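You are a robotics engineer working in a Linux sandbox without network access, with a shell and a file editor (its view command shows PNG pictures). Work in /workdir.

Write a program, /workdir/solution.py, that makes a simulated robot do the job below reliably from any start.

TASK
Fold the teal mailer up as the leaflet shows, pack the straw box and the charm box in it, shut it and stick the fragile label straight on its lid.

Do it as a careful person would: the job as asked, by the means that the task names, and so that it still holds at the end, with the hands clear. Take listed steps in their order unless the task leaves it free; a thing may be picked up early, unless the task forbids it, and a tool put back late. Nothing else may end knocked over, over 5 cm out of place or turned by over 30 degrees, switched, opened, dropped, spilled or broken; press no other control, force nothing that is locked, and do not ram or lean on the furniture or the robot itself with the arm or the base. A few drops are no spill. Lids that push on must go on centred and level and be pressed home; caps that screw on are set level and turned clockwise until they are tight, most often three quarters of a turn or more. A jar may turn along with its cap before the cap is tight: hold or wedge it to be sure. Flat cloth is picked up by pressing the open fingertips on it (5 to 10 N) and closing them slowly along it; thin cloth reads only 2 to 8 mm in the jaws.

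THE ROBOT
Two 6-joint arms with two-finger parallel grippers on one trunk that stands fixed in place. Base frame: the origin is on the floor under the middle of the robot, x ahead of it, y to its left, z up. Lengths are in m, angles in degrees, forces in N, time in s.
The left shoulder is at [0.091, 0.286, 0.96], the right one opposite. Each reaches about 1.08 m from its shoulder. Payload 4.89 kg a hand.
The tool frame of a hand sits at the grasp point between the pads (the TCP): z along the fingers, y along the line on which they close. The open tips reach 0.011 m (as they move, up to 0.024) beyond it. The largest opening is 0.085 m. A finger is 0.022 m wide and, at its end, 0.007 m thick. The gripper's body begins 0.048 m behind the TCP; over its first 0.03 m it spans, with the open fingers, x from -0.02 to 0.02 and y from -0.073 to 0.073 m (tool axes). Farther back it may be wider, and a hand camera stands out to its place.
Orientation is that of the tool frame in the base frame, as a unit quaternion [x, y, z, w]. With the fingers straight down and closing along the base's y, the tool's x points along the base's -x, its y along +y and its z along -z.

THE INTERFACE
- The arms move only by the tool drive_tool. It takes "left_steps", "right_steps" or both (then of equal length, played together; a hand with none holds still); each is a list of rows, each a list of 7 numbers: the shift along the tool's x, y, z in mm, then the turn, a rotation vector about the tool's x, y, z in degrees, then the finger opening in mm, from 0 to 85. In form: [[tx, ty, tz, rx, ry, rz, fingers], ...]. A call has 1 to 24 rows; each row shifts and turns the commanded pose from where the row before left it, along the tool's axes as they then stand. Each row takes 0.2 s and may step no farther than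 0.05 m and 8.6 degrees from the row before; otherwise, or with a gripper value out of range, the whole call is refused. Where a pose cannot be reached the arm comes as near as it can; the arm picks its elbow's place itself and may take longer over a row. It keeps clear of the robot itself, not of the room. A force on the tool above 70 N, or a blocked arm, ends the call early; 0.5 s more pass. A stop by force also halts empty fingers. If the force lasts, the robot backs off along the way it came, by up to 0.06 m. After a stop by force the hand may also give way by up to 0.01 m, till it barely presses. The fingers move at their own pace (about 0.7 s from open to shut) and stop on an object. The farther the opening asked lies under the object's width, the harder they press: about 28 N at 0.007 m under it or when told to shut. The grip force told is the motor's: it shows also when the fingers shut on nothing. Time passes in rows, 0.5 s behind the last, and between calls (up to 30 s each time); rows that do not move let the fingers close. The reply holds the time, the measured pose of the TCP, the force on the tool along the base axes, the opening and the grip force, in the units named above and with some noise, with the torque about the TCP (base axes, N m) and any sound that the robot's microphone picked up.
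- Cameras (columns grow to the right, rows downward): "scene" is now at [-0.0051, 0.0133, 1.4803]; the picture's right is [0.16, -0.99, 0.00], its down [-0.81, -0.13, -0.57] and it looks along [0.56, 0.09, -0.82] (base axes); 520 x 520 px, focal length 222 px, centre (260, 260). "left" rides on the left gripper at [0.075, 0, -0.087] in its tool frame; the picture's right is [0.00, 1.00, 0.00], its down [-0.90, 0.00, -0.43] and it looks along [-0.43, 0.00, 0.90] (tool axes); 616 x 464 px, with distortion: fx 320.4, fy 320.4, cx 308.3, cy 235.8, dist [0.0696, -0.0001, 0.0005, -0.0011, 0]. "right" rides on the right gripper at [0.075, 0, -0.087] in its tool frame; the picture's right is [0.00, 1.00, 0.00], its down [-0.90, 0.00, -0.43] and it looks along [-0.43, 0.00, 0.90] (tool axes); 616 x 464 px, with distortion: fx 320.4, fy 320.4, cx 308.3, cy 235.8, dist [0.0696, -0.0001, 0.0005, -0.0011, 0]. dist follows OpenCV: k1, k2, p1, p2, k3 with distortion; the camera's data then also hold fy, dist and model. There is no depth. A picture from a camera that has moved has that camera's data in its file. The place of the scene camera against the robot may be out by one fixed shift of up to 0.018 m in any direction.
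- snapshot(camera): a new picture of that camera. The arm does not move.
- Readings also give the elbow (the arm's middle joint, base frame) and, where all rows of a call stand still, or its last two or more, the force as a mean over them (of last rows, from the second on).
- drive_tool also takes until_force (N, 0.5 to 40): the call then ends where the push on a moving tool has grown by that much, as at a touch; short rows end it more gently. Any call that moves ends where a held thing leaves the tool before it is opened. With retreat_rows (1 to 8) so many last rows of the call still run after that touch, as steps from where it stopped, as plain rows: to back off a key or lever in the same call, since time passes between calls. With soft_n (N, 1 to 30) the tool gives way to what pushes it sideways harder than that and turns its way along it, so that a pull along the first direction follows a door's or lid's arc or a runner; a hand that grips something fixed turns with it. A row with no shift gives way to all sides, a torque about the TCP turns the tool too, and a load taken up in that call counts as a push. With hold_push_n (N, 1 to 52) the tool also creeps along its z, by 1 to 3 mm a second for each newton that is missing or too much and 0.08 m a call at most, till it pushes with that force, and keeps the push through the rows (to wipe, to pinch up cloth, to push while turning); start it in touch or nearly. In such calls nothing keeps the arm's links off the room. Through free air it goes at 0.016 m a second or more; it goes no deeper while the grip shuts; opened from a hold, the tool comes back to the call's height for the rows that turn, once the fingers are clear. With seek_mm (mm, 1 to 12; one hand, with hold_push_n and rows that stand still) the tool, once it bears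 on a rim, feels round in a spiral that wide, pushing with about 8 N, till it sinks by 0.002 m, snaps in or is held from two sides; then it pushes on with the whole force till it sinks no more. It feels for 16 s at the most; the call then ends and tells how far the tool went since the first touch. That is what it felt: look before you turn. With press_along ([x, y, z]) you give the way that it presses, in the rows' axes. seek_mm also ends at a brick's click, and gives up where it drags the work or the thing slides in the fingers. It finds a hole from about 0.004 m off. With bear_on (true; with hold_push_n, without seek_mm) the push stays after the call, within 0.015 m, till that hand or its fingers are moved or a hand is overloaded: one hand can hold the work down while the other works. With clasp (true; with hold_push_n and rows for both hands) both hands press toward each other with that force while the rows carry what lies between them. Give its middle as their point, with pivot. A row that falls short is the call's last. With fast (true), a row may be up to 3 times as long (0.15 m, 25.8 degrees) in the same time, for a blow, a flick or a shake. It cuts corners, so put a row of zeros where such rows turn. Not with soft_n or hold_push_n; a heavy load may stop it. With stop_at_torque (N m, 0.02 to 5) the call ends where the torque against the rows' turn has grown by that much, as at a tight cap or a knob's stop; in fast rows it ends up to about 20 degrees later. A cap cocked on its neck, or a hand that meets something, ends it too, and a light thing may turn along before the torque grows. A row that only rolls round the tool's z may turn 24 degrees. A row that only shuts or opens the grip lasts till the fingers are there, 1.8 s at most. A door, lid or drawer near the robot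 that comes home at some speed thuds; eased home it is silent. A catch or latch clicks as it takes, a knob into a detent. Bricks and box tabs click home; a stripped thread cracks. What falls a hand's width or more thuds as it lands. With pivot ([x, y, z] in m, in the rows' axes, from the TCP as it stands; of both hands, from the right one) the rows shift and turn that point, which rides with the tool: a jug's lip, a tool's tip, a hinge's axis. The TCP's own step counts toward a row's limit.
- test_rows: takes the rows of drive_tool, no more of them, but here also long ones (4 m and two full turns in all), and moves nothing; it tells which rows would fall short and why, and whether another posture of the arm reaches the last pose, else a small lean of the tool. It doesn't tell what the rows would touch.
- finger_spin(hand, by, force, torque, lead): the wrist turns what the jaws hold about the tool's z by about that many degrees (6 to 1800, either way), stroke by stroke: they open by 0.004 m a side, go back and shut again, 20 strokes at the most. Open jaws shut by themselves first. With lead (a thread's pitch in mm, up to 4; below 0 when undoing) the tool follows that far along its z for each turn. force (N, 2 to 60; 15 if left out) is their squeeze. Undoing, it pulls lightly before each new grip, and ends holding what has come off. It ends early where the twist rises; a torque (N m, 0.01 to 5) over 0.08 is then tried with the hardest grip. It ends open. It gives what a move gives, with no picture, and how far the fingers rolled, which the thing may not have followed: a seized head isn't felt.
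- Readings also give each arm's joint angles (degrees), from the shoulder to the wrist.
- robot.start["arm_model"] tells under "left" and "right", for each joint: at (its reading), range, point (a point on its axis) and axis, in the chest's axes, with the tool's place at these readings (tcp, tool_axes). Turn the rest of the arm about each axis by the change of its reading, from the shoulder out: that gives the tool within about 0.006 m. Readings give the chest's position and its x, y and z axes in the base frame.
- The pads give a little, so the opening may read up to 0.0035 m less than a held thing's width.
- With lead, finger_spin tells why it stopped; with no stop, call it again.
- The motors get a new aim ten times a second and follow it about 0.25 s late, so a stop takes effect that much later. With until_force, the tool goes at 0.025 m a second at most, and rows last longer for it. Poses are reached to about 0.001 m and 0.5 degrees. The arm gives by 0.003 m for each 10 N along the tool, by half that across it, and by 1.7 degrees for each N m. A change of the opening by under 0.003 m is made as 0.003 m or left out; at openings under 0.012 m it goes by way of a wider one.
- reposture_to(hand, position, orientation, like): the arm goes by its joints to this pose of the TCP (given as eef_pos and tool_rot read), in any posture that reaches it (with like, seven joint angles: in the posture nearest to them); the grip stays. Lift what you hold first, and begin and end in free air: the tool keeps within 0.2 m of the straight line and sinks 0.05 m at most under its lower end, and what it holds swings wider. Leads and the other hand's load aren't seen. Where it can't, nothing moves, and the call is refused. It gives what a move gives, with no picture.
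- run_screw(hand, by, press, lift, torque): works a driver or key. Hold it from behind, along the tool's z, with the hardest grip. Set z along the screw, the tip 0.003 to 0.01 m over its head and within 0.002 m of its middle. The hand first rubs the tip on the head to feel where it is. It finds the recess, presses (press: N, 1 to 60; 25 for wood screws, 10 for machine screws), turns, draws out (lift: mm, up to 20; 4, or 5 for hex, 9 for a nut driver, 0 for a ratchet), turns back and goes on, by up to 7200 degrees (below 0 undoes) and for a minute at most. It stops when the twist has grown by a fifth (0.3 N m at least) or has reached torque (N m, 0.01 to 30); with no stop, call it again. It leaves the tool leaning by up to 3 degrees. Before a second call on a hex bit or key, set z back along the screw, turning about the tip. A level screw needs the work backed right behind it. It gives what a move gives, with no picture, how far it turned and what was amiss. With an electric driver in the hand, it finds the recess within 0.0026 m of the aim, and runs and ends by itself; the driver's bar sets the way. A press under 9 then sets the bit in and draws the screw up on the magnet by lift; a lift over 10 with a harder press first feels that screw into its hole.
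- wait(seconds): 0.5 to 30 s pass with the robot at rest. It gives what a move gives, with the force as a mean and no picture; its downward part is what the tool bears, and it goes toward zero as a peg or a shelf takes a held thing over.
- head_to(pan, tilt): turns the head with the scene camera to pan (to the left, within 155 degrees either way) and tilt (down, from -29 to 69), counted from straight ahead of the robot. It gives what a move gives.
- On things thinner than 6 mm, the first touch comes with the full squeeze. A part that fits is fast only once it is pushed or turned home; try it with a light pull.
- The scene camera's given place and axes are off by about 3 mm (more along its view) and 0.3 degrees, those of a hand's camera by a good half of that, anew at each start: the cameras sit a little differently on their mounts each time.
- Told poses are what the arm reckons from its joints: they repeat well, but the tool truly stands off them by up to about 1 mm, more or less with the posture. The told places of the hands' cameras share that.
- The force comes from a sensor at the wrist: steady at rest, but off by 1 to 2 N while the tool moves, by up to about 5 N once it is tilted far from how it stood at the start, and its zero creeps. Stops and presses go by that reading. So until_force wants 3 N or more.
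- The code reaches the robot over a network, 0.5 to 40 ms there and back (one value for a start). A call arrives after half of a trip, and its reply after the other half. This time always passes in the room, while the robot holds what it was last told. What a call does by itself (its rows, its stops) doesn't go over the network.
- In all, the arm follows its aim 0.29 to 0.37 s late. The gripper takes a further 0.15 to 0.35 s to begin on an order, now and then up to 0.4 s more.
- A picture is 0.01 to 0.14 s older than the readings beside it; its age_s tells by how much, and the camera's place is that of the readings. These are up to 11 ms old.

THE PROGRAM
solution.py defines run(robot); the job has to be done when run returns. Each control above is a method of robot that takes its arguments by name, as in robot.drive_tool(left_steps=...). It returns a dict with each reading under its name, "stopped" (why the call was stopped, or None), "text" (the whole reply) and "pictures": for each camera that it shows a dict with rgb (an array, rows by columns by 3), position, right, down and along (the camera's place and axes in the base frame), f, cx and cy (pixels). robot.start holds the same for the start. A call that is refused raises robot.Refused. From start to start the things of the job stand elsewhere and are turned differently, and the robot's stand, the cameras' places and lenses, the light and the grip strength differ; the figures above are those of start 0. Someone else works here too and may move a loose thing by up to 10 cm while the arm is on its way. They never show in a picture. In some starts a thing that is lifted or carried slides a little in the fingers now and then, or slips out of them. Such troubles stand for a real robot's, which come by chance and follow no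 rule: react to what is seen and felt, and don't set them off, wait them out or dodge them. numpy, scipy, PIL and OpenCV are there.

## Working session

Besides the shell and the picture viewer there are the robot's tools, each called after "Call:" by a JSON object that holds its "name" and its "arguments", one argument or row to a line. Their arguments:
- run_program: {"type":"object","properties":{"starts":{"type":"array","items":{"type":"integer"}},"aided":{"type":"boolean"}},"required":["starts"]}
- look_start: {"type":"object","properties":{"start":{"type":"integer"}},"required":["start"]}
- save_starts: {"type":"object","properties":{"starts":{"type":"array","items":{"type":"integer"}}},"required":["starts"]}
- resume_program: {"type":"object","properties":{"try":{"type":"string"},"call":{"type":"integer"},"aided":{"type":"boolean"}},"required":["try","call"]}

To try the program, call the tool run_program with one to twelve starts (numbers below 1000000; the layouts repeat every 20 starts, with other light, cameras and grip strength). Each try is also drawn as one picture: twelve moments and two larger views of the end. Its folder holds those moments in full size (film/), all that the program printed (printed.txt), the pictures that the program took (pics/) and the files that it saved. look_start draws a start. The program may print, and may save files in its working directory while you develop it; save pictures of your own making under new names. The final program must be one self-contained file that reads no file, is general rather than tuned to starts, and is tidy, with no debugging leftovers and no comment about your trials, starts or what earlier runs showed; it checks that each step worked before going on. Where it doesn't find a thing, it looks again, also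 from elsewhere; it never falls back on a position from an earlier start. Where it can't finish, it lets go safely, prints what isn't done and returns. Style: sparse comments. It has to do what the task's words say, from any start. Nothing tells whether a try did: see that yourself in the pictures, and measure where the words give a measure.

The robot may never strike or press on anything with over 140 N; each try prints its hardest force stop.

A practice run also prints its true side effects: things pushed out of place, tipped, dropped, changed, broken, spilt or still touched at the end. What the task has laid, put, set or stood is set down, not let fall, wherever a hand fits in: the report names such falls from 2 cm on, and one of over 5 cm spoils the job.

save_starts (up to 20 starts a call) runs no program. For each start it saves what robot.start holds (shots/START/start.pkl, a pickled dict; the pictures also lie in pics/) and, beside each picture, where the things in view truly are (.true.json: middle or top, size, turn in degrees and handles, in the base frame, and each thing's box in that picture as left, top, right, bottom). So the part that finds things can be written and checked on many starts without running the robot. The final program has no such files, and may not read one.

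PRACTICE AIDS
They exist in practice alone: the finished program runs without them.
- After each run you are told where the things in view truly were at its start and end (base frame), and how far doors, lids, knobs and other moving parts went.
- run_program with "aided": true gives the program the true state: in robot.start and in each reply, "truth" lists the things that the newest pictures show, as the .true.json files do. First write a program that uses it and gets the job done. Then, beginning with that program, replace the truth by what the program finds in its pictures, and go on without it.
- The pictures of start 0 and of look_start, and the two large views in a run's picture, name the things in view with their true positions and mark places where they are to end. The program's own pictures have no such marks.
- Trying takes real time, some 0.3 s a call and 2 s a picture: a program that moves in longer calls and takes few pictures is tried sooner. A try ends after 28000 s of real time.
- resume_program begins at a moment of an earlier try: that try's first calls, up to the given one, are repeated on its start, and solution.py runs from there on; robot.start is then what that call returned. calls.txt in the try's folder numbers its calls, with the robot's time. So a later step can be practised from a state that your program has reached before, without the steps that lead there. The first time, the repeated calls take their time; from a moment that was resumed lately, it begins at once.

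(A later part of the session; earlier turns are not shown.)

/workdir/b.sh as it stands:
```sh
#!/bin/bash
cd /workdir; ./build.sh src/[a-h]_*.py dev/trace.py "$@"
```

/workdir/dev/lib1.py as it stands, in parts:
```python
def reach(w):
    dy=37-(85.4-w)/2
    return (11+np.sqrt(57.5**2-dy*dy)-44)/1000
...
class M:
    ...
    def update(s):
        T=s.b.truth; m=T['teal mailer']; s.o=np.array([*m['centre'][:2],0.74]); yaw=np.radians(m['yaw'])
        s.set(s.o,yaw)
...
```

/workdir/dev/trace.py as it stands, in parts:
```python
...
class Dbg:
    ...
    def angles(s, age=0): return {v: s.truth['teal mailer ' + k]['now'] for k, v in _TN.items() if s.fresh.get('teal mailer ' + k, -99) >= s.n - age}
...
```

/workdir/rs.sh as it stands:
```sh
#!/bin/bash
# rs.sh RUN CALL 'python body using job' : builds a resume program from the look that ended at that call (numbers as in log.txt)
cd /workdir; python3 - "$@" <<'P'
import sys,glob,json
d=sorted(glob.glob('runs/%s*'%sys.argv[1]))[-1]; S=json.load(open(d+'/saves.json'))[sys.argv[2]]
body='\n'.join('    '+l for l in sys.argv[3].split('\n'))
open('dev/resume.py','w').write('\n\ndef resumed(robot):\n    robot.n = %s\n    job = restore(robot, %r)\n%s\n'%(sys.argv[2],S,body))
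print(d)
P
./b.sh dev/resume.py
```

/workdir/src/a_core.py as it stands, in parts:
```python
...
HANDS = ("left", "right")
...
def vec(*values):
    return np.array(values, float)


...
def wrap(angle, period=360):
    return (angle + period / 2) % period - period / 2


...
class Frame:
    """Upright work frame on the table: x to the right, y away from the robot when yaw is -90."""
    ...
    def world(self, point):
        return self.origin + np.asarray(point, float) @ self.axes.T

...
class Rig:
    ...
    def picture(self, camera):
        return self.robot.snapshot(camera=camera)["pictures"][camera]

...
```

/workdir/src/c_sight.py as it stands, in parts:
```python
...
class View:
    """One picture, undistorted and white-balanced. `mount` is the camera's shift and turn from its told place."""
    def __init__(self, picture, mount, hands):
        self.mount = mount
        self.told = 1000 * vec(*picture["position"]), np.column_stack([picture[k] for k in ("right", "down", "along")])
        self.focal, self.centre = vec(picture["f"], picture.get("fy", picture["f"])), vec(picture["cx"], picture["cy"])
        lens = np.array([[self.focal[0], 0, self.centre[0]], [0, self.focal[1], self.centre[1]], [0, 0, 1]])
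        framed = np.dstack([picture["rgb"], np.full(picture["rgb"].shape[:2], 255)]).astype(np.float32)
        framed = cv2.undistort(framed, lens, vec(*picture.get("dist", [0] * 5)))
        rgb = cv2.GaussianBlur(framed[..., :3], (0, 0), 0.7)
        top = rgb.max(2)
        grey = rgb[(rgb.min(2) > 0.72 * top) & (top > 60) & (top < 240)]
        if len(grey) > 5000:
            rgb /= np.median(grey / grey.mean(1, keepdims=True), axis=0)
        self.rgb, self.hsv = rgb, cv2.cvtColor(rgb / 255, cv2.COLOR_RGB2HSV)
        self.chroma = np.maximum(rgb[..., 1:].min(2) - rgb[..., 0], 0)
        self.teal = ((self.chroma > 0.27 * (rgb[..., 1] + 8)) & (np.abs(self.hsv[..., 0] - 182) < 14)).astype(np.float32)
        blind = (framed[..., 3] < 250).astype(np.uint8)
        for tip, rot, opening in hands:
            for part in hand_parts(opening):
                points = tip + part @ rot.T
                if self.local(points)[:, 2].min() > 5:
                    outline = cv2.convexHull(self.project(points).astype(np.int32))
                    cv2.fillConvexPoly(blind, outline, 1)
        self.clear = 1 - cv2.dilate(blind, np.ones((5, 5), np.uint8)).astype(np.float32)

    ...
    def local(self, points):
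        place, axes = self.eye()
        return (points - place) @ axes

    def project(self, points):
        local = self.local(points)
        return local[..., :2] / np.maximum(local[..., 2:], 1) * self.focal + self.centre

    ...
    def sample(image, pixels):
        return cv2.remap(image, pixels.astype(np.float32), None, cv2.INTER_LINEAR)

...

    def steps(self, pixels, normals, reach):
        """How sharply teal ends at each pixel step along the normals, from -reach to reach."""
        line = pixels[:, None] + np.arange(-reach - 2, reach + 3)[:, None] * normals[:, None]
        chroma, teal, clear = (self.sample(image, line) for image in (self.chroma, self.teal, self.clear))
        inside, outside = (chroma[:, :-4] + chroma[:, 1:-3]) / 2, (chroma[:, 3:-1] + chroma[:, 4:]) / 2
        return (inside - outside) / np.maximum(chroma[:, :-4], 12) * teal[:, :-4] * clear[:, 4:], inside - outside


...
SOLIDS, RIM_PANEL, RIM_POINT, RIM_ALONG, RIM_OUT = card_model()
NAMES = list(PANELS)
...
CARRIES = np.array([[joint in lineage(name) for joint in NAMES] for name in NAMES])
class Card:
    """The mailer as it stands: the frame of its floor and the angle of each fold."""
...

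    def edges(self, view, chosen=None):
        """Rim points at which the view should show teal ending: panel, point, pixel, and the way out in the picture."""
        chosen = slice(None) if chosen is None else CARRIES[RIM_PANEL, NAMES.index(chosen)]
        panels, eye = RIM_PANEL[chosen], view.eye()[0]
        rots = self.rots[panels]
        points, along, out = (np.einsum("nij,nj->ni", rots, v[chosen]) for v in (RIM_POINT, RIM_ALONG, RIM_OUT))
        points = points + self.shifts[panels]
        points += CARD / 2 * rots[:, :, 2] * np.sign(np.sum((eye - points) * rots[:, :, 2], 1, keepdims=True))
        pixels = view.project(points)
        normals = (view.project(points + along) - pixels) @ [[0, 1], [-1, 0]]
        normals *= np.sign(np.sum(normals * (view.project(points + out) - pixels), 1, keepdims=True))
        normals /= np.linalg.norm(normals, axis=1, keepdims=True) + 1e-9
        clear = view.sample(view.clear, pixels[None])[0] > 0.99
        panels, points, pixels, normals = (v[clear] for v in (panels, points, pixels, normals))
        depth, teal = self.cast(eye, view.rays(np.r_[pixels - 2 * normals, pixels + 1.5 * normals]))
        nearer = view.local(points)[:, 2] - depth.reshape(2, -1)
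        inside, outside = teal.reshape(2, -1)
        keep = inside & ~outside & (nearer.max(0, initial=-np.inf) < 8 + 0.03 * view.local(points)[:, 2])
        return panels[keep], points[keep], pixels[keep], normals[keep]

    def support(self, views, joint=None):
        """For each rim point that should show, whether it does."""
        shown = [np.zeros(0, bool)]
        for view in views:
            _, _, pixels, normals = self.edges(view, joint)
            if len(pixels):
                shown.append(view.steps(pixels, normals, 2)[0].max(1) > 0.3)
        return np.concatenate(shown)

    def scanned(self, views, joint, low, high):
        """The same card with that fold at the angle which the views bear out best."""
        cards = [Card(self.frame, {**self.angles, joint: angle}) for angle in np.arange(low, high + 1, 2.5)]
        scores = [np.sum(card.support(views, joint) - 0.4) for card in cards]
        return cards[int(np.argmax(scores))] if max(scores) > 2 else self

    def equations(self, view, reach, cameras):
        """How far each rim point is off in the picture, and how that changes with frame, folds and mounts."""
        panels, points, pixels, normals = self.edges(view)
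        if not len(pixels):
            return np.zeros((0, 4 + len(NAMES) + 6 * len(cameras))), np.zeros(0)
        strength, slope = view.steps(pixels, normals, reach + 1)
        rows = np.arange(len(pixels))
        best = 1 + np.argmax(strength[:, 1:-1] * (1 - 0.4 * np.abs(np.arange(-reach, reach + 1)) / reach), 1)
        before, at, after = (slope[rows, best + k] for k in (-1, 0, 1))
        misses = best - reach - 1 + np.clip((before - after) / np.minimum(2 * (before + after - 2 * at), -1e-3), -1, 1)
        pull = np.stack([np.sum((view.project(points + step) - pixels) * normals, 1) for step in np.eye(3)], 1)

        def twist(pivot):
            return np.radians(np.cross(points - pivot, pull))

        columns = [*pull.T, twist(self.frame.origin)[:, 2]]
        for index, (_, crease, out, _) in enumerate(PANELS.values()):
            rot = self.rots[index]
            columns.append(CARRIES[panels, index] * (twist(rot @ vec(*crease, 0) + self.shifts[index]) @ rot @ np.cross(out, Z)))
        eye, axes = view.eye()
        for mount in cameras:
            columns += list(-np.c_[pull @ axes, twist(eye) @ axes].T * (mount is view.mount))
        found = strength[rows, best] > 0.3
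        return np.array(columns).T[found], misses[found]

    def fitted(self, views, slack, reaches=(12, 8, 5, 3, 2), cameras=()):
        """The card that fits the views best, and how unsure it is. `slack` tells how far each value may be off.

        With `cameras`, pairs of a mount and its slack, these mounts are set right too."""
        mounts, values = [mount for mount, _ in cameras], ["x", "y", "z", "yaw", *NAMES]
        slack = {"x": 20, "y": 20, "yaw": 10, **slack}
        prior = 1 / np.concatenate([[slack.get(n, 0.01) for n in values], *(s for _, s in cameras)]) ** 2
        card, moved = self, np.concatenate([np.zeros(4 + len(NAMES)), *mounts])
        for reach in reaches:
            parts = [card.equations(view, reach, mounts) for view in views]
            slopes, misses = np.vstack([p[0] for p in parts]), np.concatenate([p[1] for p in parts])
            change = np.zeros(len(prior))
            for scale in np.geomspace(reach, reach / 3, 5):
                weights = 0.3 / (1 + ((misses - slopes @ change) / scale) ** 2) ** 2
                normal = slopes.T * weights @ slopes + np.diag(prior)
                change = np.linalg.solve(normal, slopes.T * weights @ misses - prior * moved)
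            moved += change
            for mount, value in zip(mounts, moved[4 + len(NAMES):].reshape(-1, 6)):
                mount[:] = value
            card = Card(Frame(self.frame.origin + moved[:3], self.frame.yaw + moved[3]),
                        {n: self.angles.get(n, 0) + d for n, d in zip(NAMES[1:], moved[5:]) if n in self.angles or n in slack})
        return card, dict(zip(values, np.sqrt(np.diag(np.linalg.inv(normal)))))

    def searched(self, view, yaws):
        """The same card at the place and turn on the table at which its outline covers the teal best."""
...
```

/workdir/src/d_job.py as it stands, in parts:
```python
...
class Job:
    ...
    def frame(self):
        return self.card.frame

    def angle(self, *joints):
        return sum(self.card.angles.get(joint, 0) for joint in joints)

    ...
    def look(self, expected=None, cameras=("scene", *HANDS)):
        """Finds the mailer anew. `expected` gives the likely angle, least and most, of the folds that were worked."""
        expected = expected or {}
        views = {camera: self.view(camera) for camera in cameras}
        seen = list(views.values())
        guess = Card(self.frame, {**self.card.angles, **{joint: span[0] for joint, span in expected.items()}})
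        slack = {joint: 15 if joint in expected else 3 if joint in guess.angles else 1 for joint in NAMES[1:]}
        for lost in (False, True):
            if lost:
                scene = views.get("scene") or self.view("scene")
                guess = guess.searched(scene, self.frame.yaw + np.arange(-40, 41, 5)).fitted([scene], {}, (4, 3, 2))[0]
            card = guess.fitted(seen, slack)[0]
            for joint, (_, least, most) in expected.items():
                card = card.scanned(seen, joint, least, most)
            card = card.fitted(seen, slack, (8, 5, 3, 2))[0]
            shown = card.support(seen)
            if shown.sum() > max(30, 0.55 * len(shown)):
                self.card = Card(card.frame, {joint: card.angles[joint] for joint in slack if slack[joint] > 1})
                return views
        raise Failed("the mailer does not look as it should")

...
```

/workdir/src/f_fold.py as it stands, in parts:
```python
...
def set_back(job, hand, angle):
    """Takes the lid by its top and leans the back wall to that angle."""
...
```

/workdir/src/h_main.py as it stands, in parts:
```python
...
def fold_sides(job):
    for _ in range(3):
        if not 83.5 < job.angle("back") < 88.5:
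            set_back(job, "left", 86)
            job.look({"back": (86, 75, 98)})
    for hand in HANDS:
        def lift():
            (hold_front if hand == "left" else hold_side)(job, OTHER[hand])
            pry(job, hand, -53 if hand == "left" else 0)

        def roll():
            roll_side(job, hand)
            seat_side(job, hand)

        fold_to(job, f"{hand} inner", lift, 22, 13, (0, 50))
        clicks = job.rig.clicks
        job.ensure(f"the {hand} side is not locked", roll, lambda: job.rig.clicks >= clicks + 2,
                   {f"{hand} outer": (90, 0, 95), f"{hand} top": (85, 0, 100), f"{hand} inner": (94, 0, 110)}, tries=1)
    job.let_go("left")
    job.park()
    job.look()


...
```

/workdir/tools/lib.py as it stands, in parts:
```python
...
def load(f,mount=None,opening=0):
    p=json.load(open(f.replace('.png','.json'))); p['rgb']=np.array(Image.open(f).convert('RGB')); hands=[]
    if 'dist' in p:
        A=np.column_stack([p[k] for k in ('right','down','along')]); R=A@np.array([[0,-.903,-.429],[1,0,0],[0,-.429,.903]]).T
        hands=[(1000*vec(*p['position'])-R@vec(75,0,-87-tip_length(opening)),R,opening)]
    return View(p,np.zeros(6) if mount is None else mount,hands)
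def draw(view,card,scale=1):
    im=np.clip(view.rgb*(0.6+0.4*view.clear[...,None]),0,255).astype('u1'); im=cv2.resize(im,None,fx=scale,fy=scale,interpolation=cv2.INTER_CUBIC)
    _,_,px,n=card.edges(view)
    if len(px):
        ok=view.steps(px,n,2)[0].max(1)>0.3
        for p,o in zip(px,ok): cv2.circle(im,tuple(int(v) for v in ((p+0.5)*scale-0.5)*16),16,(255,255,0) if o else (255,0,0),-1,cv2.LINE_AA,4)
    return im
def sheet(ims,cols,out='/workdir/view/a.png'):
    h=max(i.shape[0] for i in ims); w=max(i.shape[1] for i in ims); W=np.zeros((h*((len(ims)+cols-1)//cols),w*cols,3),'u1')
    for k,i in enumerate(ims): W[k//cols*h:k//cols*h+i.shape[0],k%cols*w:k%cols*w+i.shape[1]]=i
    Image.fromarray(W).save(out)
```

```bash
cd /workdir && cat > tools/replay.py <<'EOF'
exec(open('/workdir/tools/lib.py').read())
_TN = {'front wall': 'front', 'back wall': 'back', 'lid': 'lid', 'tuck flap': 'tuck'}
for _s in HANDS:
    _TN.update({_s + ' outer wall': _s + ' outer', _s + ' wall top': _s + ' top', _s + ' inner wall': _s + ' inner', _s + ' lid wing': _s + ' wing', _s + ' front ear': _s + ' front ear', _s + ' back ear': _s + ' back ear'})
def shots(run):
    d=sorted(glob.glob('/workdir/runs/%s*'%run))[-1]; return pickle.load(open(d+'/shots.pkl','rb'))
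def view_of(x):
    return View({**x['picture'],'rgb':cv2.imdecode(x['picture']['rgb'],1)},x['mount'].copy(),x['hands'])
def look_of(S,n):
    last=[x for x in S if x['n']==n][-1]; return [x for x in S if x.get('look',-1)==last.get('look',-2)] or [last]
def true_angles(x): return {v:x['truth']['teal mailer '+k]['now'] for k,v in _TN.items() if 'teal mailer '+k in x['truth']}
def card_of(x): return Card(Frame(*x['frame']),x['angles'])
EOF
cat > /tmp/t.py <<'EOF'
exec(open('/workdir/tools/replay.py').read())
S=shots('057'); L=look_of(S,98); V=[view_of(x) for x in L]; c=card_of(L[0]); T=true_angles(L[-1])
ct=Card(c.frame,{**c.angles,'right front ear':96})
for a in np.arange(-45,121,7.5):
    k=Card(c.frame,{**c.angles,'right front ear':a}); print(a,[(int(k.support([v],'right front ear').sum()),len(k.support([v],'right front ear'))) for v in V])
sheet([draw(V[0],ct,2)[300:900,200:900],draw(V[2],ct,1.5)],2)
EOF
python3 /tmp/t.py
```

```text
-45.0 [(2, 15), (0, 0), (1, 23)]
-37.5 [(3, 15), (0, 0), (1, 23)]
-30.0 [(4, 15), (0, 0), (1, 22)]
-22.5 [(8, 14), (0, 0), (2, 20)]
-15.0 [(11, 13), (0, 0), (3, 19)]
-7.5 [(10, 11), (0, 0), (6, 8)]
0.0 [(9, 9), (0, 0), (0, 11)]
7.5 [(6, 6), (0, 0), (6, 20)]
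15.0 [(3, 3), (0, 0), (5, 19)]
22.5 [(2, 2), (0, 0), (4, 18)]
30.0 [(1, 1), (0, 0), (5, 18)]
37.5 [(1, 1), (0, 0), (3, 17)]
45.0 [(1, 1), (0, 0), (3, 11)]
52.5 [(1, 1), (0, 0), (3, 11)]
60.0 [(0, 0), (0, 0), (2, 10)]
67.5 [(0, 0), (0, 0), (3, 10)]
75.0 [(0, 0), (0, 0), (4, 10)]
82.5 [(0, 0), (0, 0), (4, 9)]
90.0 [(0, 0), (0, 0), (8, 9)]
97.5 [(0, 0), (0, 0), (9, 9)]
105.0 [(0, 0), (0, 0), (3, 9)]
112.5 [(0, 0), (0, 0), (2, 9)]
120.0 [(0, 0), (0, 0), (1, 9)]
```

View /workdir/view/a.png

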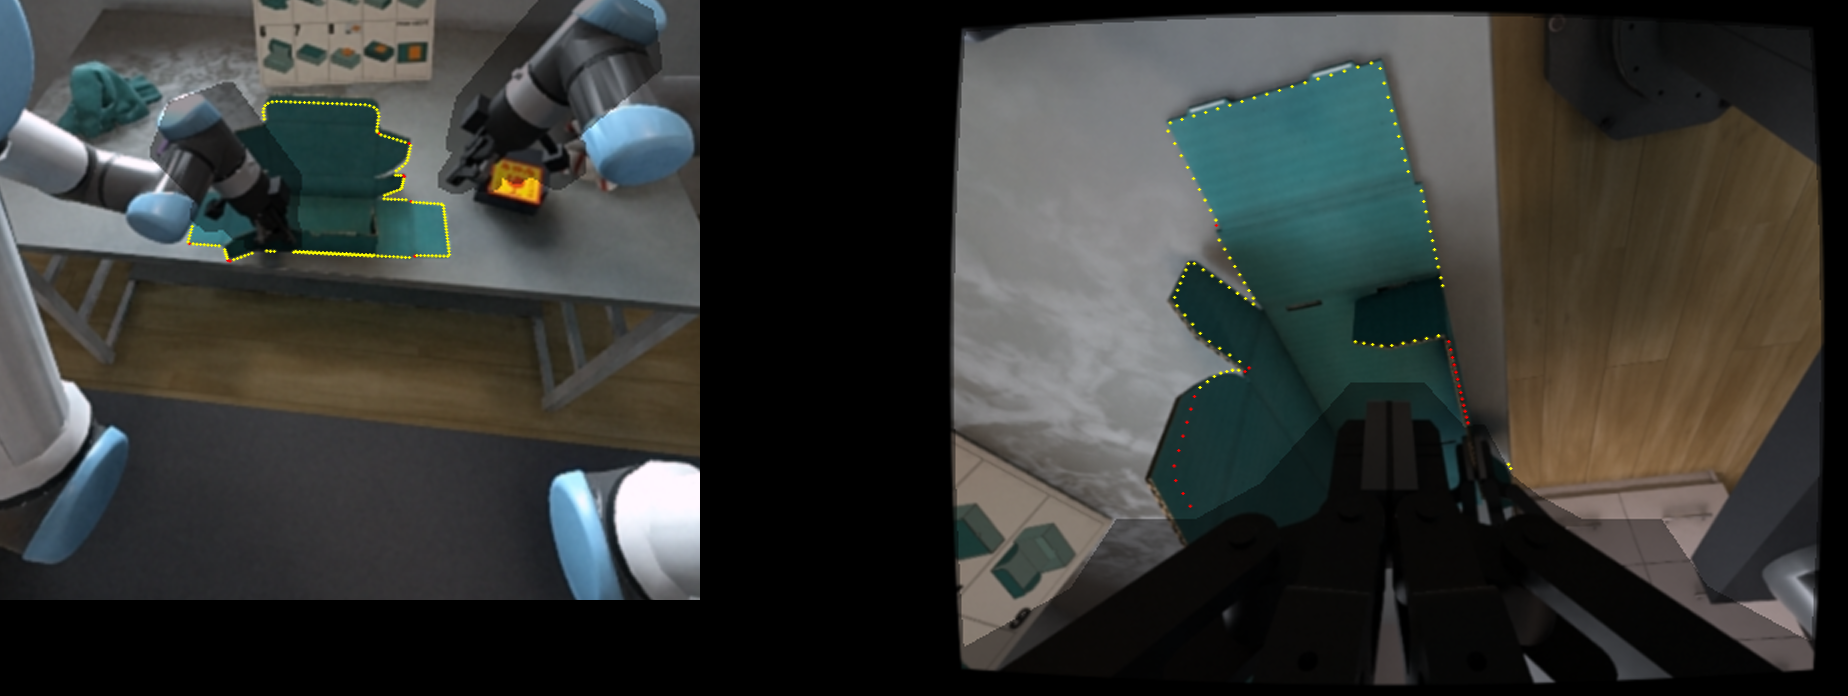

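```bash
cd /workdir && cat >> tools/replay.py <<'EOF'
exec(open('/workdir/src/d_job.py').read())
def short(n): return ''.join(w[0] for w in n.split()) if ' ' in n else n[0].upper()
class Replay(Job):
    def __init__(s,L):
        s.L={x['camera']:x for x in L}; s.card=card_of(L[0]); s.mounts={c:x['mount'] for c,x in s.L.items()}
    def view(s,c,picture=None): return view_of(s.L[c])
def relook(L,quiet=False):
    j=Replay(L); t=time.time()
    try: V=j.look(L[0].get('expected'),cameras=tuple(j.L))
    except Failed as e: print(L[-1]['n'],'FAILED',e); return j,None
    T=true_angles(L[-1]); m=L[-1]['truth'].get('teal mailer'); sup=[j.card.support([v]) for v in V.values()]
    if not quiet: print(L[-1]['n'],m and j.frame.local(1000*vec(*m['centre'])).round(1),m and round(wrap(m['yaw']-j.frame.yaw),1),['%d/%d'%(x.sum(),len(x)) for x in sup],'%.1fs'%(time.time()-t),' '.join('%s=%.1f(%.1f)'%(short(k),j.angle(k),T.get(k,np.nan)) for k in NAMES[1:] if abs(j.angle(k)-T.get(k,0))>0.9))
    return j,V
def looks(S):
    for k in sorted({x['look'] for x in S if 'look' in x}): yield [x for x in S if x.get('look')==k]
EOF
cat > /tmp/t.py <<'EOF'
exec(open('/workdir/tools/replay.py').read())
for L in looks(shots(sys.argv[1])): relook(L)
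EOF
cp /tmp/t.py tools/relook.py; python3 tools/relook.py 057
python3 - <<'EOF'
import re
p='/workdir/src/c_sight.py'; s=open(p).read()
s=s.replace('''    def edges(self, view, chosen=None):
        """Rim points at which the view should show teal ending: panel, point, pixel, and the way out in the picture."""
        chosen = slice(None) if chosen is None else CARRIES[RIM_PANEL, NAMES.index(chosen)]
        panels, eye = RIM_PANEL[chosen], view.eye()[0]
        rots = self.rots[panels]
        points, along, out = (np.einsum("nij,nj->ni", rots, v[chosen]) for v in (RIM_POINT, RIM_ALONG, RIM_OUT))
''','''    def edges(self, view):
        """Rim points at which the view should show teal ending: panel, point, pixel, and the way out in the picture."""
        panels, eye, rots = RIM_PANEL, view.eye()[0], self.rots[RIM_PANEL]
        points, along, out = (np.einsum("nij,nj->ni", rots, v) for v in (RIM_POINT, RIM_ALONG, RIM_OUT))
''')
s=s.replace('''    def support(self, views, joint=None):
        """For each rim point that should show, whether it does."""
        shown = [np.zeros(0, bool)]
        for view in views:
            _, _, pixels, normals = self.edges(view, joint)
            if len(pixels):
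                shown.append(view.steps(pixels, normals, 2)[0].max(1) > 0.3)
        return np.concatenate(shown)

    def scanned(self, views, joint, low, high):
        """The same card with that fold at the angle which the views bear out best."""
        cards = [Card(self.frame, {**self.angles, joint: angle}) for angle in np.arange(low, high + 1, 2.5)]
        scores = [np.sum(card.support(views, joint) - 0.4) for card in cards]
        return cards[int(np.argmax(scores))] if max(scores) > 2 else self

    def equations(self, view, reach, cameras):
        """How far each rim point is off in the picture, and how that changes with frame, folds and mounts."""
        panels, points, pixels, normals = self.edges(view)
        if not len(pixels):
            return np.zeros((0, 4 + len(NAMES) + 6 * len(cameras))), np.zeros(0)
        strength, slope = view.steps(pixels, normals, reach + 1)
        rows = np.arange(len(pixels))
        best = 1 + np.argmax(strength[:, 1:-1] * (1 - 0.4 * np.abs(np.arange(-reach, reach + 1)) / reach), 1)
        before, at, after = (slope[rows, best + k] for k in (-1, 0, 1))
        misses = best - reach - 1 + np.clip((before - after) / np.minimum(2 * (before + after - 2 * at), -1e-3), -1, 1)
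''','''    def support(self, views):
        """For each rim point that should show, whether it does."""
        shown = [np.zeros(0, bool)]
        for view in views:
            _, points, pixels, normals = self.edges(view)
            if len(pixels):
                shown.append(view.nearest_steps(points, pixels, normals, 2)[1])
        return np.concatenate(shown)

    def scanned(self, views, joint, low, high):
        """The same card with that fold at the angle which the views bear out best."""
        cards = [self] + [Card(self.frame, {**self.angles, joint: angle}) for angle in np.arange(low, high + 1, 3.5)]
        scores = [np.sum(card.support(views) - 0.5) + (card is self) for card in cards]
        return cards[int(np.argmax(scores))]

    def equations(self, view, reach, cameras):
        """How far each rim point is off, how that changes with frame, folds and mounts, and how far was searched.

        All are in units of the point's noise."""
        panels, points, pixels, normals = self.edges(view)
        if not len(pixels):
            return np.zeros((0, 6 + len(NAMES) + 6 * len(cameras)))
        misses, found, spans = view.nearest_steps(points, pixels, normals, reach)
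''')
s=s.replace('''        found = strength[rows, best] > 0.3
        return np.array(columns).T[found], misses[found]
''','''        noise = np.hypot(1, 1.5 * view.scale(points))
        return (np.array([*columns, misses, spans]) / noise).T[found]
''')
s=s.replace('''            parts = [card.equations(view, reach, mounts) for view in views]
            slopes, misses = np.vstack([p[0] for p in parts]), np.concatenate([p[1] for p in parts])
            change = np.zeros(len(prior))
            for scale in np.geomspace(reach, reach / 3, 5):
                weights = 0.3 / (1 + ((misses - slopes @ change) / scale) ** 2) ** 2
''','''            table = np.vstack([card.equations(view, reach, mounts) for view in views])
            slopes, misses, spans = table[:, :-2], table[:, -2], table[:, -1]
            change = np.zeros(len(prior))
            for part in np.geomspace(1, 0.35, 5):
                weights = 0.6 / (1 + ((misses - slopes @ change) / (part * spans)) ** 2) ** 2
''')
s=s.replace('''    def steps(self, pixels, normals, reach):
        """How sharply teal ends at each pixel step along the normals, from -reach to reach."""
        line = pixels[:, None] + np.arange(-reach - 2, reach + 3)[:, None] * normals[:, None]
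        chroma, teal, clear = (self.sample(image, line) for image in (self.chroma, self.teal, self.clear))
        inside, outside = (chroma[:, :-4] + chroma[:, 1:-3]) / 2, (chroma[:, 3:-1] + chroma[:, 4:]) / 2
        return (inside - outside) / np.maximum(chroma[:, :-4], 12) * teal[:, :-4] * clear[:, 4:], inside - outside
''','''    def scale(self, points):
        return self.focal[0] / np.maximum(self.local(points)[:, 2], 30)

    def nearest_steps(self, points, pixels, normals, reach):
        """Where teal ends along each normal, within `reach` mm: pixels off, whether it does, and pixels searched."""
        spans = np.minimum(np.hypot(2, reach * self.scale(points)), 40)
        offsets = np.arange(-int(spans.max()) - 3, int(spans.max()) + 4)
        line = pixels[:, None] + offsets[:, None] * normals[:, None]
        chroma, teal, clear = (self.sample(image, line) for image in (self.chroma, self.teal, self.clear))
        slope = (chroma[:, :-4] + chroma[:, 1:-3] - chroma[:, 3:-1] - chroma[:, 4:]) / 2
        strength = (slope / np.maximum(chroma[:, :-4], 12) * teal[:, :-4] * clear[:, 4:])[:, 1:-1]
        away = np.abs(offsets[3:-3]) / spans[:, None]
        rows, best = np.arange(len(pixels)), np.argmax(strength * (1 - 0.4 * away) - 9 * (away > 1), 1)
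        before, at, after = (slope[rows, best + k] for k in range(3))
        fine = np.clip((before - after) / np.minimum(2 * (before + after - 2 * at), -1e-3), -1, 1)
        return offsets[3:-3][best] + fine, strength[rows, best] > 0.3, spans
''')
s=s.replace("reaches=(12, 8, 5, 3, 2)","reaches=(14, 9, 5, 3, 2)")
open(p,'w').write(s)
p='/workdir/tools/lib.py'; s=open(p).read()
s=s.replace("_,_,px,n=card.edges(view)","_,pt,px,n=card.edges(view)").replace("ok=view.steps(px,n,2)[0].max(1)>0.3","ok=view.nearest_steps(pt,px,n,2)[1]")
open(p,'w').write(s)
EOF
sed -i 's/fitted(\[scene\], {}, (4, 3, 2))/fitted([scene], {}, (12, 8, 4))/' src/d_job.py src/e_place.py
echo; python3 tools/relook.py 057
```

```text
9 [ 1.6 -1.4  4.3] -0.4 ['198/199', '56/57', '31/34'] 0.8s 
18 [ 0.2 -0.7  2. ] -0.3 ['249/251', '178/187', '175/181'] 0.8s 
48 [ 1.2 -0.8  1. ] -0.2 ['210/211', '144/150', '35/51'] 1.0s F=0.0(1.1)
58 [ 0.9 -0.2  1. ] 0.3 ['252/255', '128/134', '128/132'] 1.3s F=0.0(1.1) B=68.4(66.7) L=0.0(1.0) T=0.0(1.9)
72 [0.5 0.  1. ] -0.1 ['280/287', '107/126', '121/133'] 1.6s B=67.7(66.4) L=0.0(1.0) T=0.0(1.4)
87 [0.7 0.1 1. ] 0.3 ['278/290', '121/140', '124/142'] 1.4s F=90.3(89.3) B=93.4(91.7) L=0.0(1.5) T=0.0(1.0) lbe=-26.5(-56.0)
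98 [ 1.  -0.4  2. ] -0.3 ['202/207', '14/15', '86/103'] 1.1s B=90.8(89.0) L=0.0(1.2) T=0.0(1.0) rfe=-4.9(95.6)
105 [ 0.8 -0.3  2. ] -0.2 ['203/208', '12/15', '90/105'] 1.1s B=90.7(89.0) L=0.0(1.2) T=0.0(1.0) rfe=-5.5(97.8)
112 [ 1.1 -0.2  2. ] -0.2 ['203/208', '15/15', '90/105'] 1.1s B=90.7(89.0) L=0.0(1.2) T=0.0(1.0) rfe=-5.3(97.9)

9 [ 1.4 -1.5  4.3] -0.4 ['198/199', '56/57', '35/35'] 0.7s 
18 [ 0.3 -0.7  2. ] -0.3 ['249/251', '178/187', '174/181'] 0.8s 
48 [ 1.  -0.8  1. ] -0.2 ['208/211', '144/150', '50/51'] 1.0s F=0.0(1.1)
58 [ 0.9 -0.2  1. ] 0.3 ['252/255', '128/134', '128/132'] 1.5s F=0.0(1.1) B=68.4(66.7) L=0.0(1.0) T=0.0(1.9)
72 [ 0.5 -0.2  1. ] -0.0 ['281/287', '106/124', '120/132'] 2.7s B=68.0(66.4) L=0.0(1.0) T=0.0(1.4)
87 [ 0.6 -0.2  1. ] 0.3 ['277/289', '121/138', '124/142'] 2.4s B=93.7(91.7) L=0.0(1.5) T=0.0(1.0) lbe=-26.8(-56.0)
98 [ 1.  -0.9  2. ] -0.2 ['192/197', '13/15', '103/117'] 1.8s B=91.1(89.0) L=0.0(1.2) T=0.0(1.0) rfe=93.4(95.6)
105 [ 0.8 -0.9  2. ] -0.2 ['191/197', '13/15', '107/118'] 1.8s B=91.0(89.0) L=0.0(1.2) T=0.0(1.0) rfe=94.8(97.8)
112 [ 1.2 -0.5  2. ] -0.2 ['190/197', '14/15', '106/119'] 1.8s B=90.9(89.0) L=0.0(1.2) T=0.0(1.0) rfe=95.3(97.9)
```

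```bash
cd /workdir && python3 - <<'EOF'
p='/workdir/src/d_job.py'; s=open(p).read()
s=s.replace('''        guess = Card(self.frame, {**self.card.angles, **{joint: span[0] for joint, span in expected.items()}})
        slack = {joint: 15 if joint in expected else 3 if joint in guess.angles else 1 for joint in NAMES[1:]}
''','''        folded = {joint: angle for joint, angle in self.card.angles.items() if abs(angle) > 6}
        guess = Card(self.frame, {**folded, **{joint: span[0] for joint, span in expected.items()}})
        slack = {joint: 15 if joint in expected else 4 if joint in folded else 2 for joint in NAMES[1:]}
''')
s=s.replace("self.card = Card(card.frame, {joint: card.angles[joint] for joint in slack if slack[joint] > 1})","self.card = card")
open(p,'w').write(s)
EOF
python3 tools/relook.py 057
cat > /tmp/t.py <<'EOF'
exec(open('/workdir/tools/replay.py').read())
S=shots(sys.argv[1]); j,V=relook(look_of(S,int(sys.argv[2])))
if V is None: V={c:j.view(c) for c in j.L}
ims=[]
for c,v in V.items():
    if c=='scene':
        p=v.project(j.frame.world((0,40,40))).astype(int); x,y=np.clip(p-(103,77),0,310); ims.append(draw(v,j.card,3)[3*y:3*y+464,3*x:3*x+616])
    else: ims.append(draw(v,j.card))
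sheet(ims,3)
EOF
cp /tmp/t.py tools/see.py; python3 tools/see.py 057 98
```

```text
9 [ 1.4 -1.5  4.3] -0.4 ['198/199', '56/57', '51/51'] 0.8s 
18 [ 0.3 -0.5  2. ] -0.3 ['249/251', '183/187', '174/180'] 0.8s F=-5.6(-0.0) B=-0.9(0.0) T=0.9(nan) lo=-1.0(-0.0) lfe=1.1(0.0) lbe=-0.8(0.4) ro=-1.1(0.0)
48 [ 1.  -0.8  1. ] -0.2 ['207/210', '144/151', '49/49'] 1.1s L=-0.7(0.2) lw=1.2(0.1) rbe=-0.8(0.1)
58 [ 0.9 -0.2  1. ] 0.3 ['251/255', '128/134', '128/132'] 1.4s F=-0.1(1.1) B=68.3(66.7) lbe=0.9(0.0)
72 [ 0.5 -0.3  1. ] -0.0 ['282/288', '106/124', '120/132'] 2.6s B=68.1(66.4) L=-0.3(1.0)
87 [ 0.6 -0.2  1. ] 0.3 ['280/292', '121/141', '124/142'] 2.4s B=94.0(91.7) L=-0.4(1.5) lw=-1.8(0.0) lbe=-26.9(-56.0) rw=-1.7(0.1) rbe=-27.3(-26.4)
98 [ 1.1 -0.9  2. ] -0.3 ['192/197', '14/15', '103/117'] 1.8s B=91.3(89.0) L=-0.6(1.2) rw=-1.4(0.1) rfe=93.2(95.6)
105 [ 0.9 -1.   2. ] -0.1 ['191/197', '14/15', '107/118'] 1.9s B=91.3(89.0) L=-0.5(1.2) rw=-1.3(0.1) rfe=94.5(97.8)
112 [ 1.2 -0.5  2. ] -0.2 ['190/197', '15/15', '106/120'] 1.8s B=91.2(89.0) L=-0.6(1.2) rw=-1.3(0.1) rfe=94.9(97.9)
98 [ 1.1 -0.9  2. ] -0.3 ['192/197', '14/15', '103/117'] 1.9s B=91.3(89.0) L=-0.6(1.2) rw=-1.4(0.1) rfe=93.2(95.6)
```

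View /workdir/view/a.png

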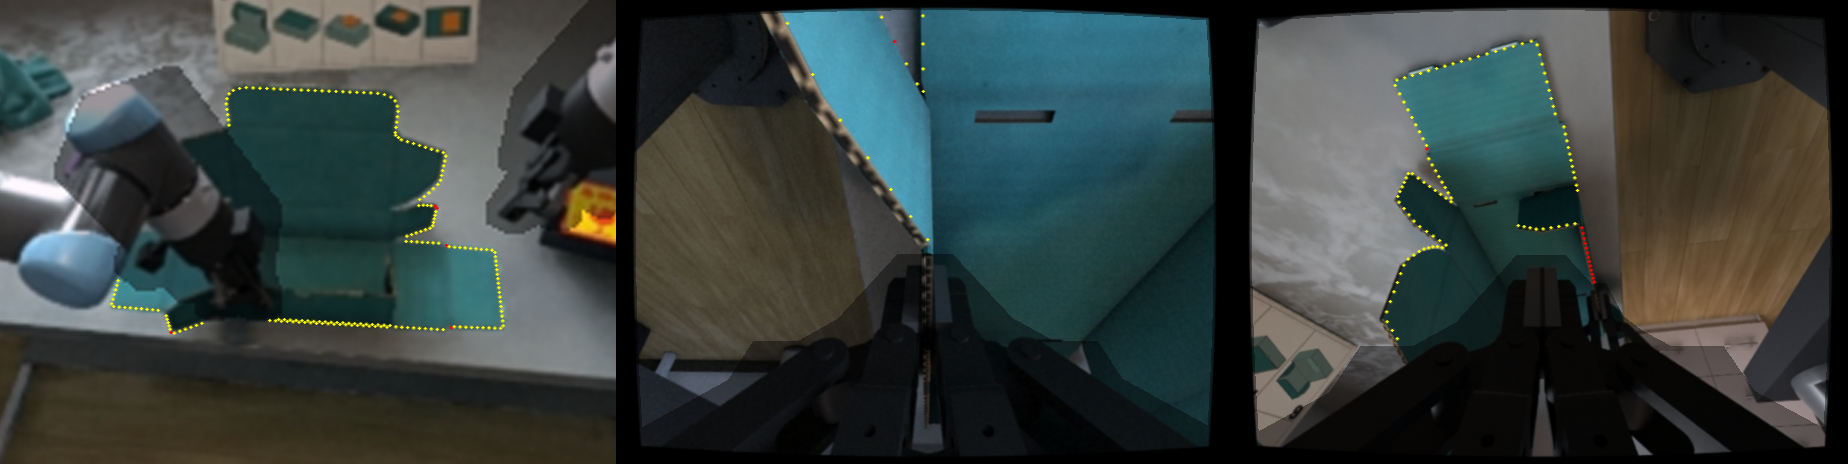

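```bash
cd /workdir && cat > /tmp/t.py <<'EOF'
exec(open('/workdir/tools/replay.py').read())
S=shots('057'); L=look_of(S,87); T=L[-1]['truth']; m=T['teal mailer']; F=Frame(1000*vec(*m['centre']),m['yaw']); F.origin[2]=740
print(m)
for k in ('back wall','lid','front wall','tuck flap','right back ear','right outer wall'):
    t=T['teal mailer '+k]; print(k,{a:(F.local(1000*vec(*b)) if isinstance(b,list) and len(b)==3 and a not in('size','axis') else b) for a,b in t.items() if a not in('name','box')})
EOF
python3 /tmp/t.py
```

```text
{'name': 'teal mailer', 'centre': [0.527, 0.063, 0.741], 'size': [0.216, 0.133, 0.003], 'yaw': -87.0, 'tilt': 0, 'foot_top_z': [0.74, 0.743]}
back wall {'centre': array([ 0.4, 65.1, 34. ]), 'moves': 'turns', 'axis': [0.05, -1.0, 0.0], 'pivot': array([ 0.5, 66.1,  1. ]), 'now': 91.7, 'shut_open': [90.0, 0.0]}
lid {'centre': array([  0.2,  61.1, 131. ]), 'moves': 'turns', 'axis': [0.05, -1.0, 0.0], 'pivot': array([ 0.4, 64.1, 66. ]), 'now': 1.5, 'shut_open': [90.0, 0.0]}
front wall {'centre': array([ -0.5, -67.1,  34. ]), 'moves': 'turns', 'axis': [-0.05, 1.0, 0.0], 'pivot': array([ -0.5, -67.1,   2. ]), 'now': 89.3, 'shut_open': [90.0, 0.0]}
tuck flap {'centre': array([  0.9,  55. , 225. ]), 'handles': [[0.58, 0.065, 0.986]], 'moves': 'turns', 'axis': [0.05, -1.0, 0.0], 'pivot': array([ -0. ,  57.1, 196. ]), 'now': 1.0, 'shut_open': [90.0, 0.0]}
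right back ear {'centre': array([132.3,  78.2,  33. ]), 'handles': [[0.624, -0.086, 0.769]], 'moves': 'turns', 'axis': [0.03, 0.0, -1.0], 'pivot': array([105.5,  64.6,  35. ]), 'now': -26.4, 'shut_open': [90.0, 0.0]}
right outer wall {'centre': array([141.2,  -0.4,   2. ]), 'moves': 'turns', 'axis': [-1.0, -0.05, 0.0], 'pivot': array([108.1,  -0.7,   1. ]), 'now': 0.0, 'shut_open': [90.0, 0.0]}
```

```bash
cd /workdir && sed -i 's/noise = np.hypot(1, 1.5 \* view.scale(points))/noise = np.hypot(1 + (300 \/ view.focal[0]) ** 6 \/ 2, 1.0 * view.scale(points))/' src/c_sight.py && python3 tools/relook.py 057
```

```text
9 [ 1.6 -1.4  4.3] -0.4 ['198/199', '56/57', '50/50'] 0.8s 
18 [ 0.1 -0.7  2. ] -0.3 ['249/251', '183/187', '175/181'] 0.7s F=-4.7(-0.0) B=-1.0(0.0) lo=-1.0(-0.0) lbe=-0.8(0.4) rw=1.1(nan)
48 [ 1.2 -0.8  1. ] -0.2 ['207/210', '144/151', '49/49'] 1.0s lw=1.2(0.1) rbe=-0.8(0.1)
58 [ 0.9 -0.2  1. ] 0.3 ['250/254', '130/134', '128/132'] 1.4s F=-0.4(1.1) B=68.3(66.7) L=-0.6(1.0) T=0.1(1.9) rfe=1.0(0.0)
72 [0.6 0.2 1. ] -0.1 ['279/286', '108/126', '122/134'] 2.7s B=67.7(66.4) L=-0.6(1.0) T=0.1(1.4)
87 [0.7 0.2 1. ] 0.3 ['277/290', '122/142', '124/142'] 2.3s F=90.4(89.3) B=93.7(91.7) L=-1.3(1.5) lbe=-26.9(-56.0) rbe=-27.3(-26.4)
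98 [ 1.  -0.4  2. ] -0.3 ['192/197', '15/15', '104/118'] 1.7s B=91.0(89.0) L=-0.9(1.2) rfe=93.7(95.6)
105 [ 0.8 -0.3  2. ] -0.2 ['192/198', '12/15', '107/118'] 1.7s B=90.9(89.0) L=-0.7(1.2) rfe=95.6(97.8)
112 [ 1.2 -0.2  2. ] -0.2 ['192/198', '14/15', '108/121'] 1.7s B=90.9(89.0) L=-0.9(1.2) rfe=95.6(97.9)
```

```bash
cd /workdir && python3 - <<'EOF'
p='/workdir/src/c_sight.py'; s=open(p).read()
s=s.replace("noise = np.hypot(1 + (300 / view.focal[0]) ** 6 / 2, 1.0 * view.scale(points))","noise = np.hypot(view.noise, view.scale(points))")
s=s.replace('''        self.mount = mount
''','''        self.mount, self.noise = mount, 1.3 if "dist" in picture else 3.5
''')
open(p,'w').write(s)
p='/workdir/src/h_main.py'; s=open(p).read()
s=s.replace('''if not 83.5 < job.angle("back") < 88.5:
            set_back(job, "left", 86)
            job.look({"back": (86, 75, 98)})''','''if not 85 < job.angle("back") < 90:
            set_back(job, "left", 87)
            job.look({"back": (87, 75, 98)})''')
open(p,'w').write(s)
EOF
./rs.sh 057 98 'job.look({"right front ear":(94,-45,120)})
fold_to(job, "right back ear", lambda: fold_ear(job, "right", "back"), 94, 84, (-45, 120))
for wall in ("front","back"): fold_to(job, f"left {wall} ear", lambda: fold_ear(job, "left", wall), 94, 84, (-45, 120))
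for _, stage in STAGES[4:]: stage(job)'; cat runs/057*/calls.txt | sed -n '96,100p'
```

```text
runs/057_start10
96 188.0 s snapshot
97 188.1 s snapshot
98 188.3 s snapshot
99 192.7 s drive_tool
100 198.0 s drive_tool
```

Call:
{"name": "resume_program", "arguments": {
  "try": "057_start10",
  "call": 98,
  "aided": true
}}

```text
start 10: the program ran to its end; ended at 639 s after 235 calls; force stops 0; side effects: none; picture: runs/058_start10/film.png
truly, at the start (base frame, m): teal mailer middle [0.615, 0.034, 0.741], turned -86.0 degrees; straw box middle [0.575, 0.396, 0.749], turned -69.0 degrees; teal mailer inside top [0.619, 0.034, 0.743], turned -86.0 degrees; charm box middle [0.681, 0.387, 0.75], turned -96.0 degrees; fragile label middle [0.612, -0.296, 0.815], turned -103.0 degrees; teal mailer right front ear middle [0.528, -0.108, 0.741], turned to -0.0 degrees (shut 90.0, open 0.0); teal mailer right wall top middle [0.629, -0.142, 0.741], turned to 0.0 degrees (shut 90.0, open 0.0); teal mailer right outer wall middle [0.626, -0.107, 0.741], turned to 0.0 degrees (shut 90.0, open 0.0); teal mailer right inner wall middle [0.631, -0.178, 0.741], turned to 0.0 degrees (shut 90.0, open 0.0); label feeder middle [0.649, -0.305, 0.777], turned -103.0 degrees; teal mailer front wall middle [0.517, 0.026, 0.741], turned to 0.0 degrees (shut 90.0, open 0.0); teal mailer right back ear middle [0.723, -0.093, 0.741], turned to 0.0 degrees (shut 90.0, open 0.0); teal mailer left front ear middle [0.507, 0.161, 0.741], turned to -0.0 degrees (shut 90.0, open 0.0); teal mailer left inner wall middle [0.599, 0.246, 0.741], turned to 0.0 degrees (shut 90.0, open 0.0); teal mailer left wall top middle [0.602, 0.21, 0.741], turned to 0.0 degrees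 (shut 90.0, open 0.0); teal mailer left outer wall middle [0.604, 0.175, 0.741], turned to 0.0 degrees (shut 90.0, open 0.0)
truly, at the end (base frame, m): teal mailer middle [0.537, 0.074, 0.741], turned -95.0 degrees; charm box middle [0.5, 0.059, 0.753], turned -88.0 degrees; fragile label middle [0.537, 0.059, 0.816], turned -98.0 degrees; teal mailer right wall top middle [0.528, -0.031, 0.806], turned to 90.5 degrees (shut 90.0, open 0.0); teal mailer left wall top middle [0.546, 0.179, 0.806], turned to 91.0 degrees (shut 90.0, open 0.0); teal mailer right lid wing middle [0.527, -0.018, 0.79], turned to 99.3 degrees (shut 90.0, open 0.0); teal mailer left lid wing middle [0.542, 0.168, 0.79], turned to 98.3 degrees (shut 90.0, open 0.0); teal mailer right outer wall middle [0.528, -0.034, 0.774], turned to 89.6 degrees (shut 90.0, open 0.0); teal mailer left outer wall middle [0.546, 0.182, 0.774], turned to 89.6 degrees (shut 90.0, open 0.0); teal mailer lid middle [0.539, 0.074, 0.814], turned to 83.0 degrees (shut 90.0, open 0.0); teal mailer tuck flap middle [0.474, 0.079, 0.793], turned to 95.5 degrees (shut 90.0, open 0.0); teal mailer front wall middle [0.47, 0.08, 0.774], turned to 89.3 degrees (shut 90.0, open 0.0); teal mailer back wall middle [0.603, 0.069, 0.774], turned to 90.2 degrees (shut 90.0, open 0.0); label feeder middle [0.649, -0.305, 0.777], turned -103.0 degrees
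truly, parts that move: teal mailer right front ear turns from 90 (shut) to 0 (open) degrees: -0 at the start, -53 to 163.4 on the way, 89.6 at the end; teal mailer right wall top turns from 90 (shut) to 0 (open) degrees: 0 at the start, -0.3 to 98.8 on the way, 90.5 at the end; teal mailer right outer wall turns from 90 (shut) to 0 (open) degrees: 0 at the start, -0.1 to 90.5 on the way, 89.6 at the end; teal mailer right inner wall turns from 90 (shut) to 0 (open) degrees: 0 at the start, 0 to 110 on the way, 88.7 at the end; teal mailer front wall turns from 90 (shut) to 0 (open) degrees: 0 at the start, 0 to 153.4 on the way, 89.3 at the end; teal mailer right back ear turns from 90 (shut) to 0 (open) degrees: 0 at the start, -56 to 165.4 on the way, 89.6 at the end; teal mailer left front ear turns from 90 (shut) to 0 (open) degrees: -0 at the start, -53 to 162 on the way, 89.6 at the end; teal mailer left inner wall turns from 90 (shut) to 0 (open) degrees: 0 at the start, 0 to 119 on the way, 88.1 at the end
```

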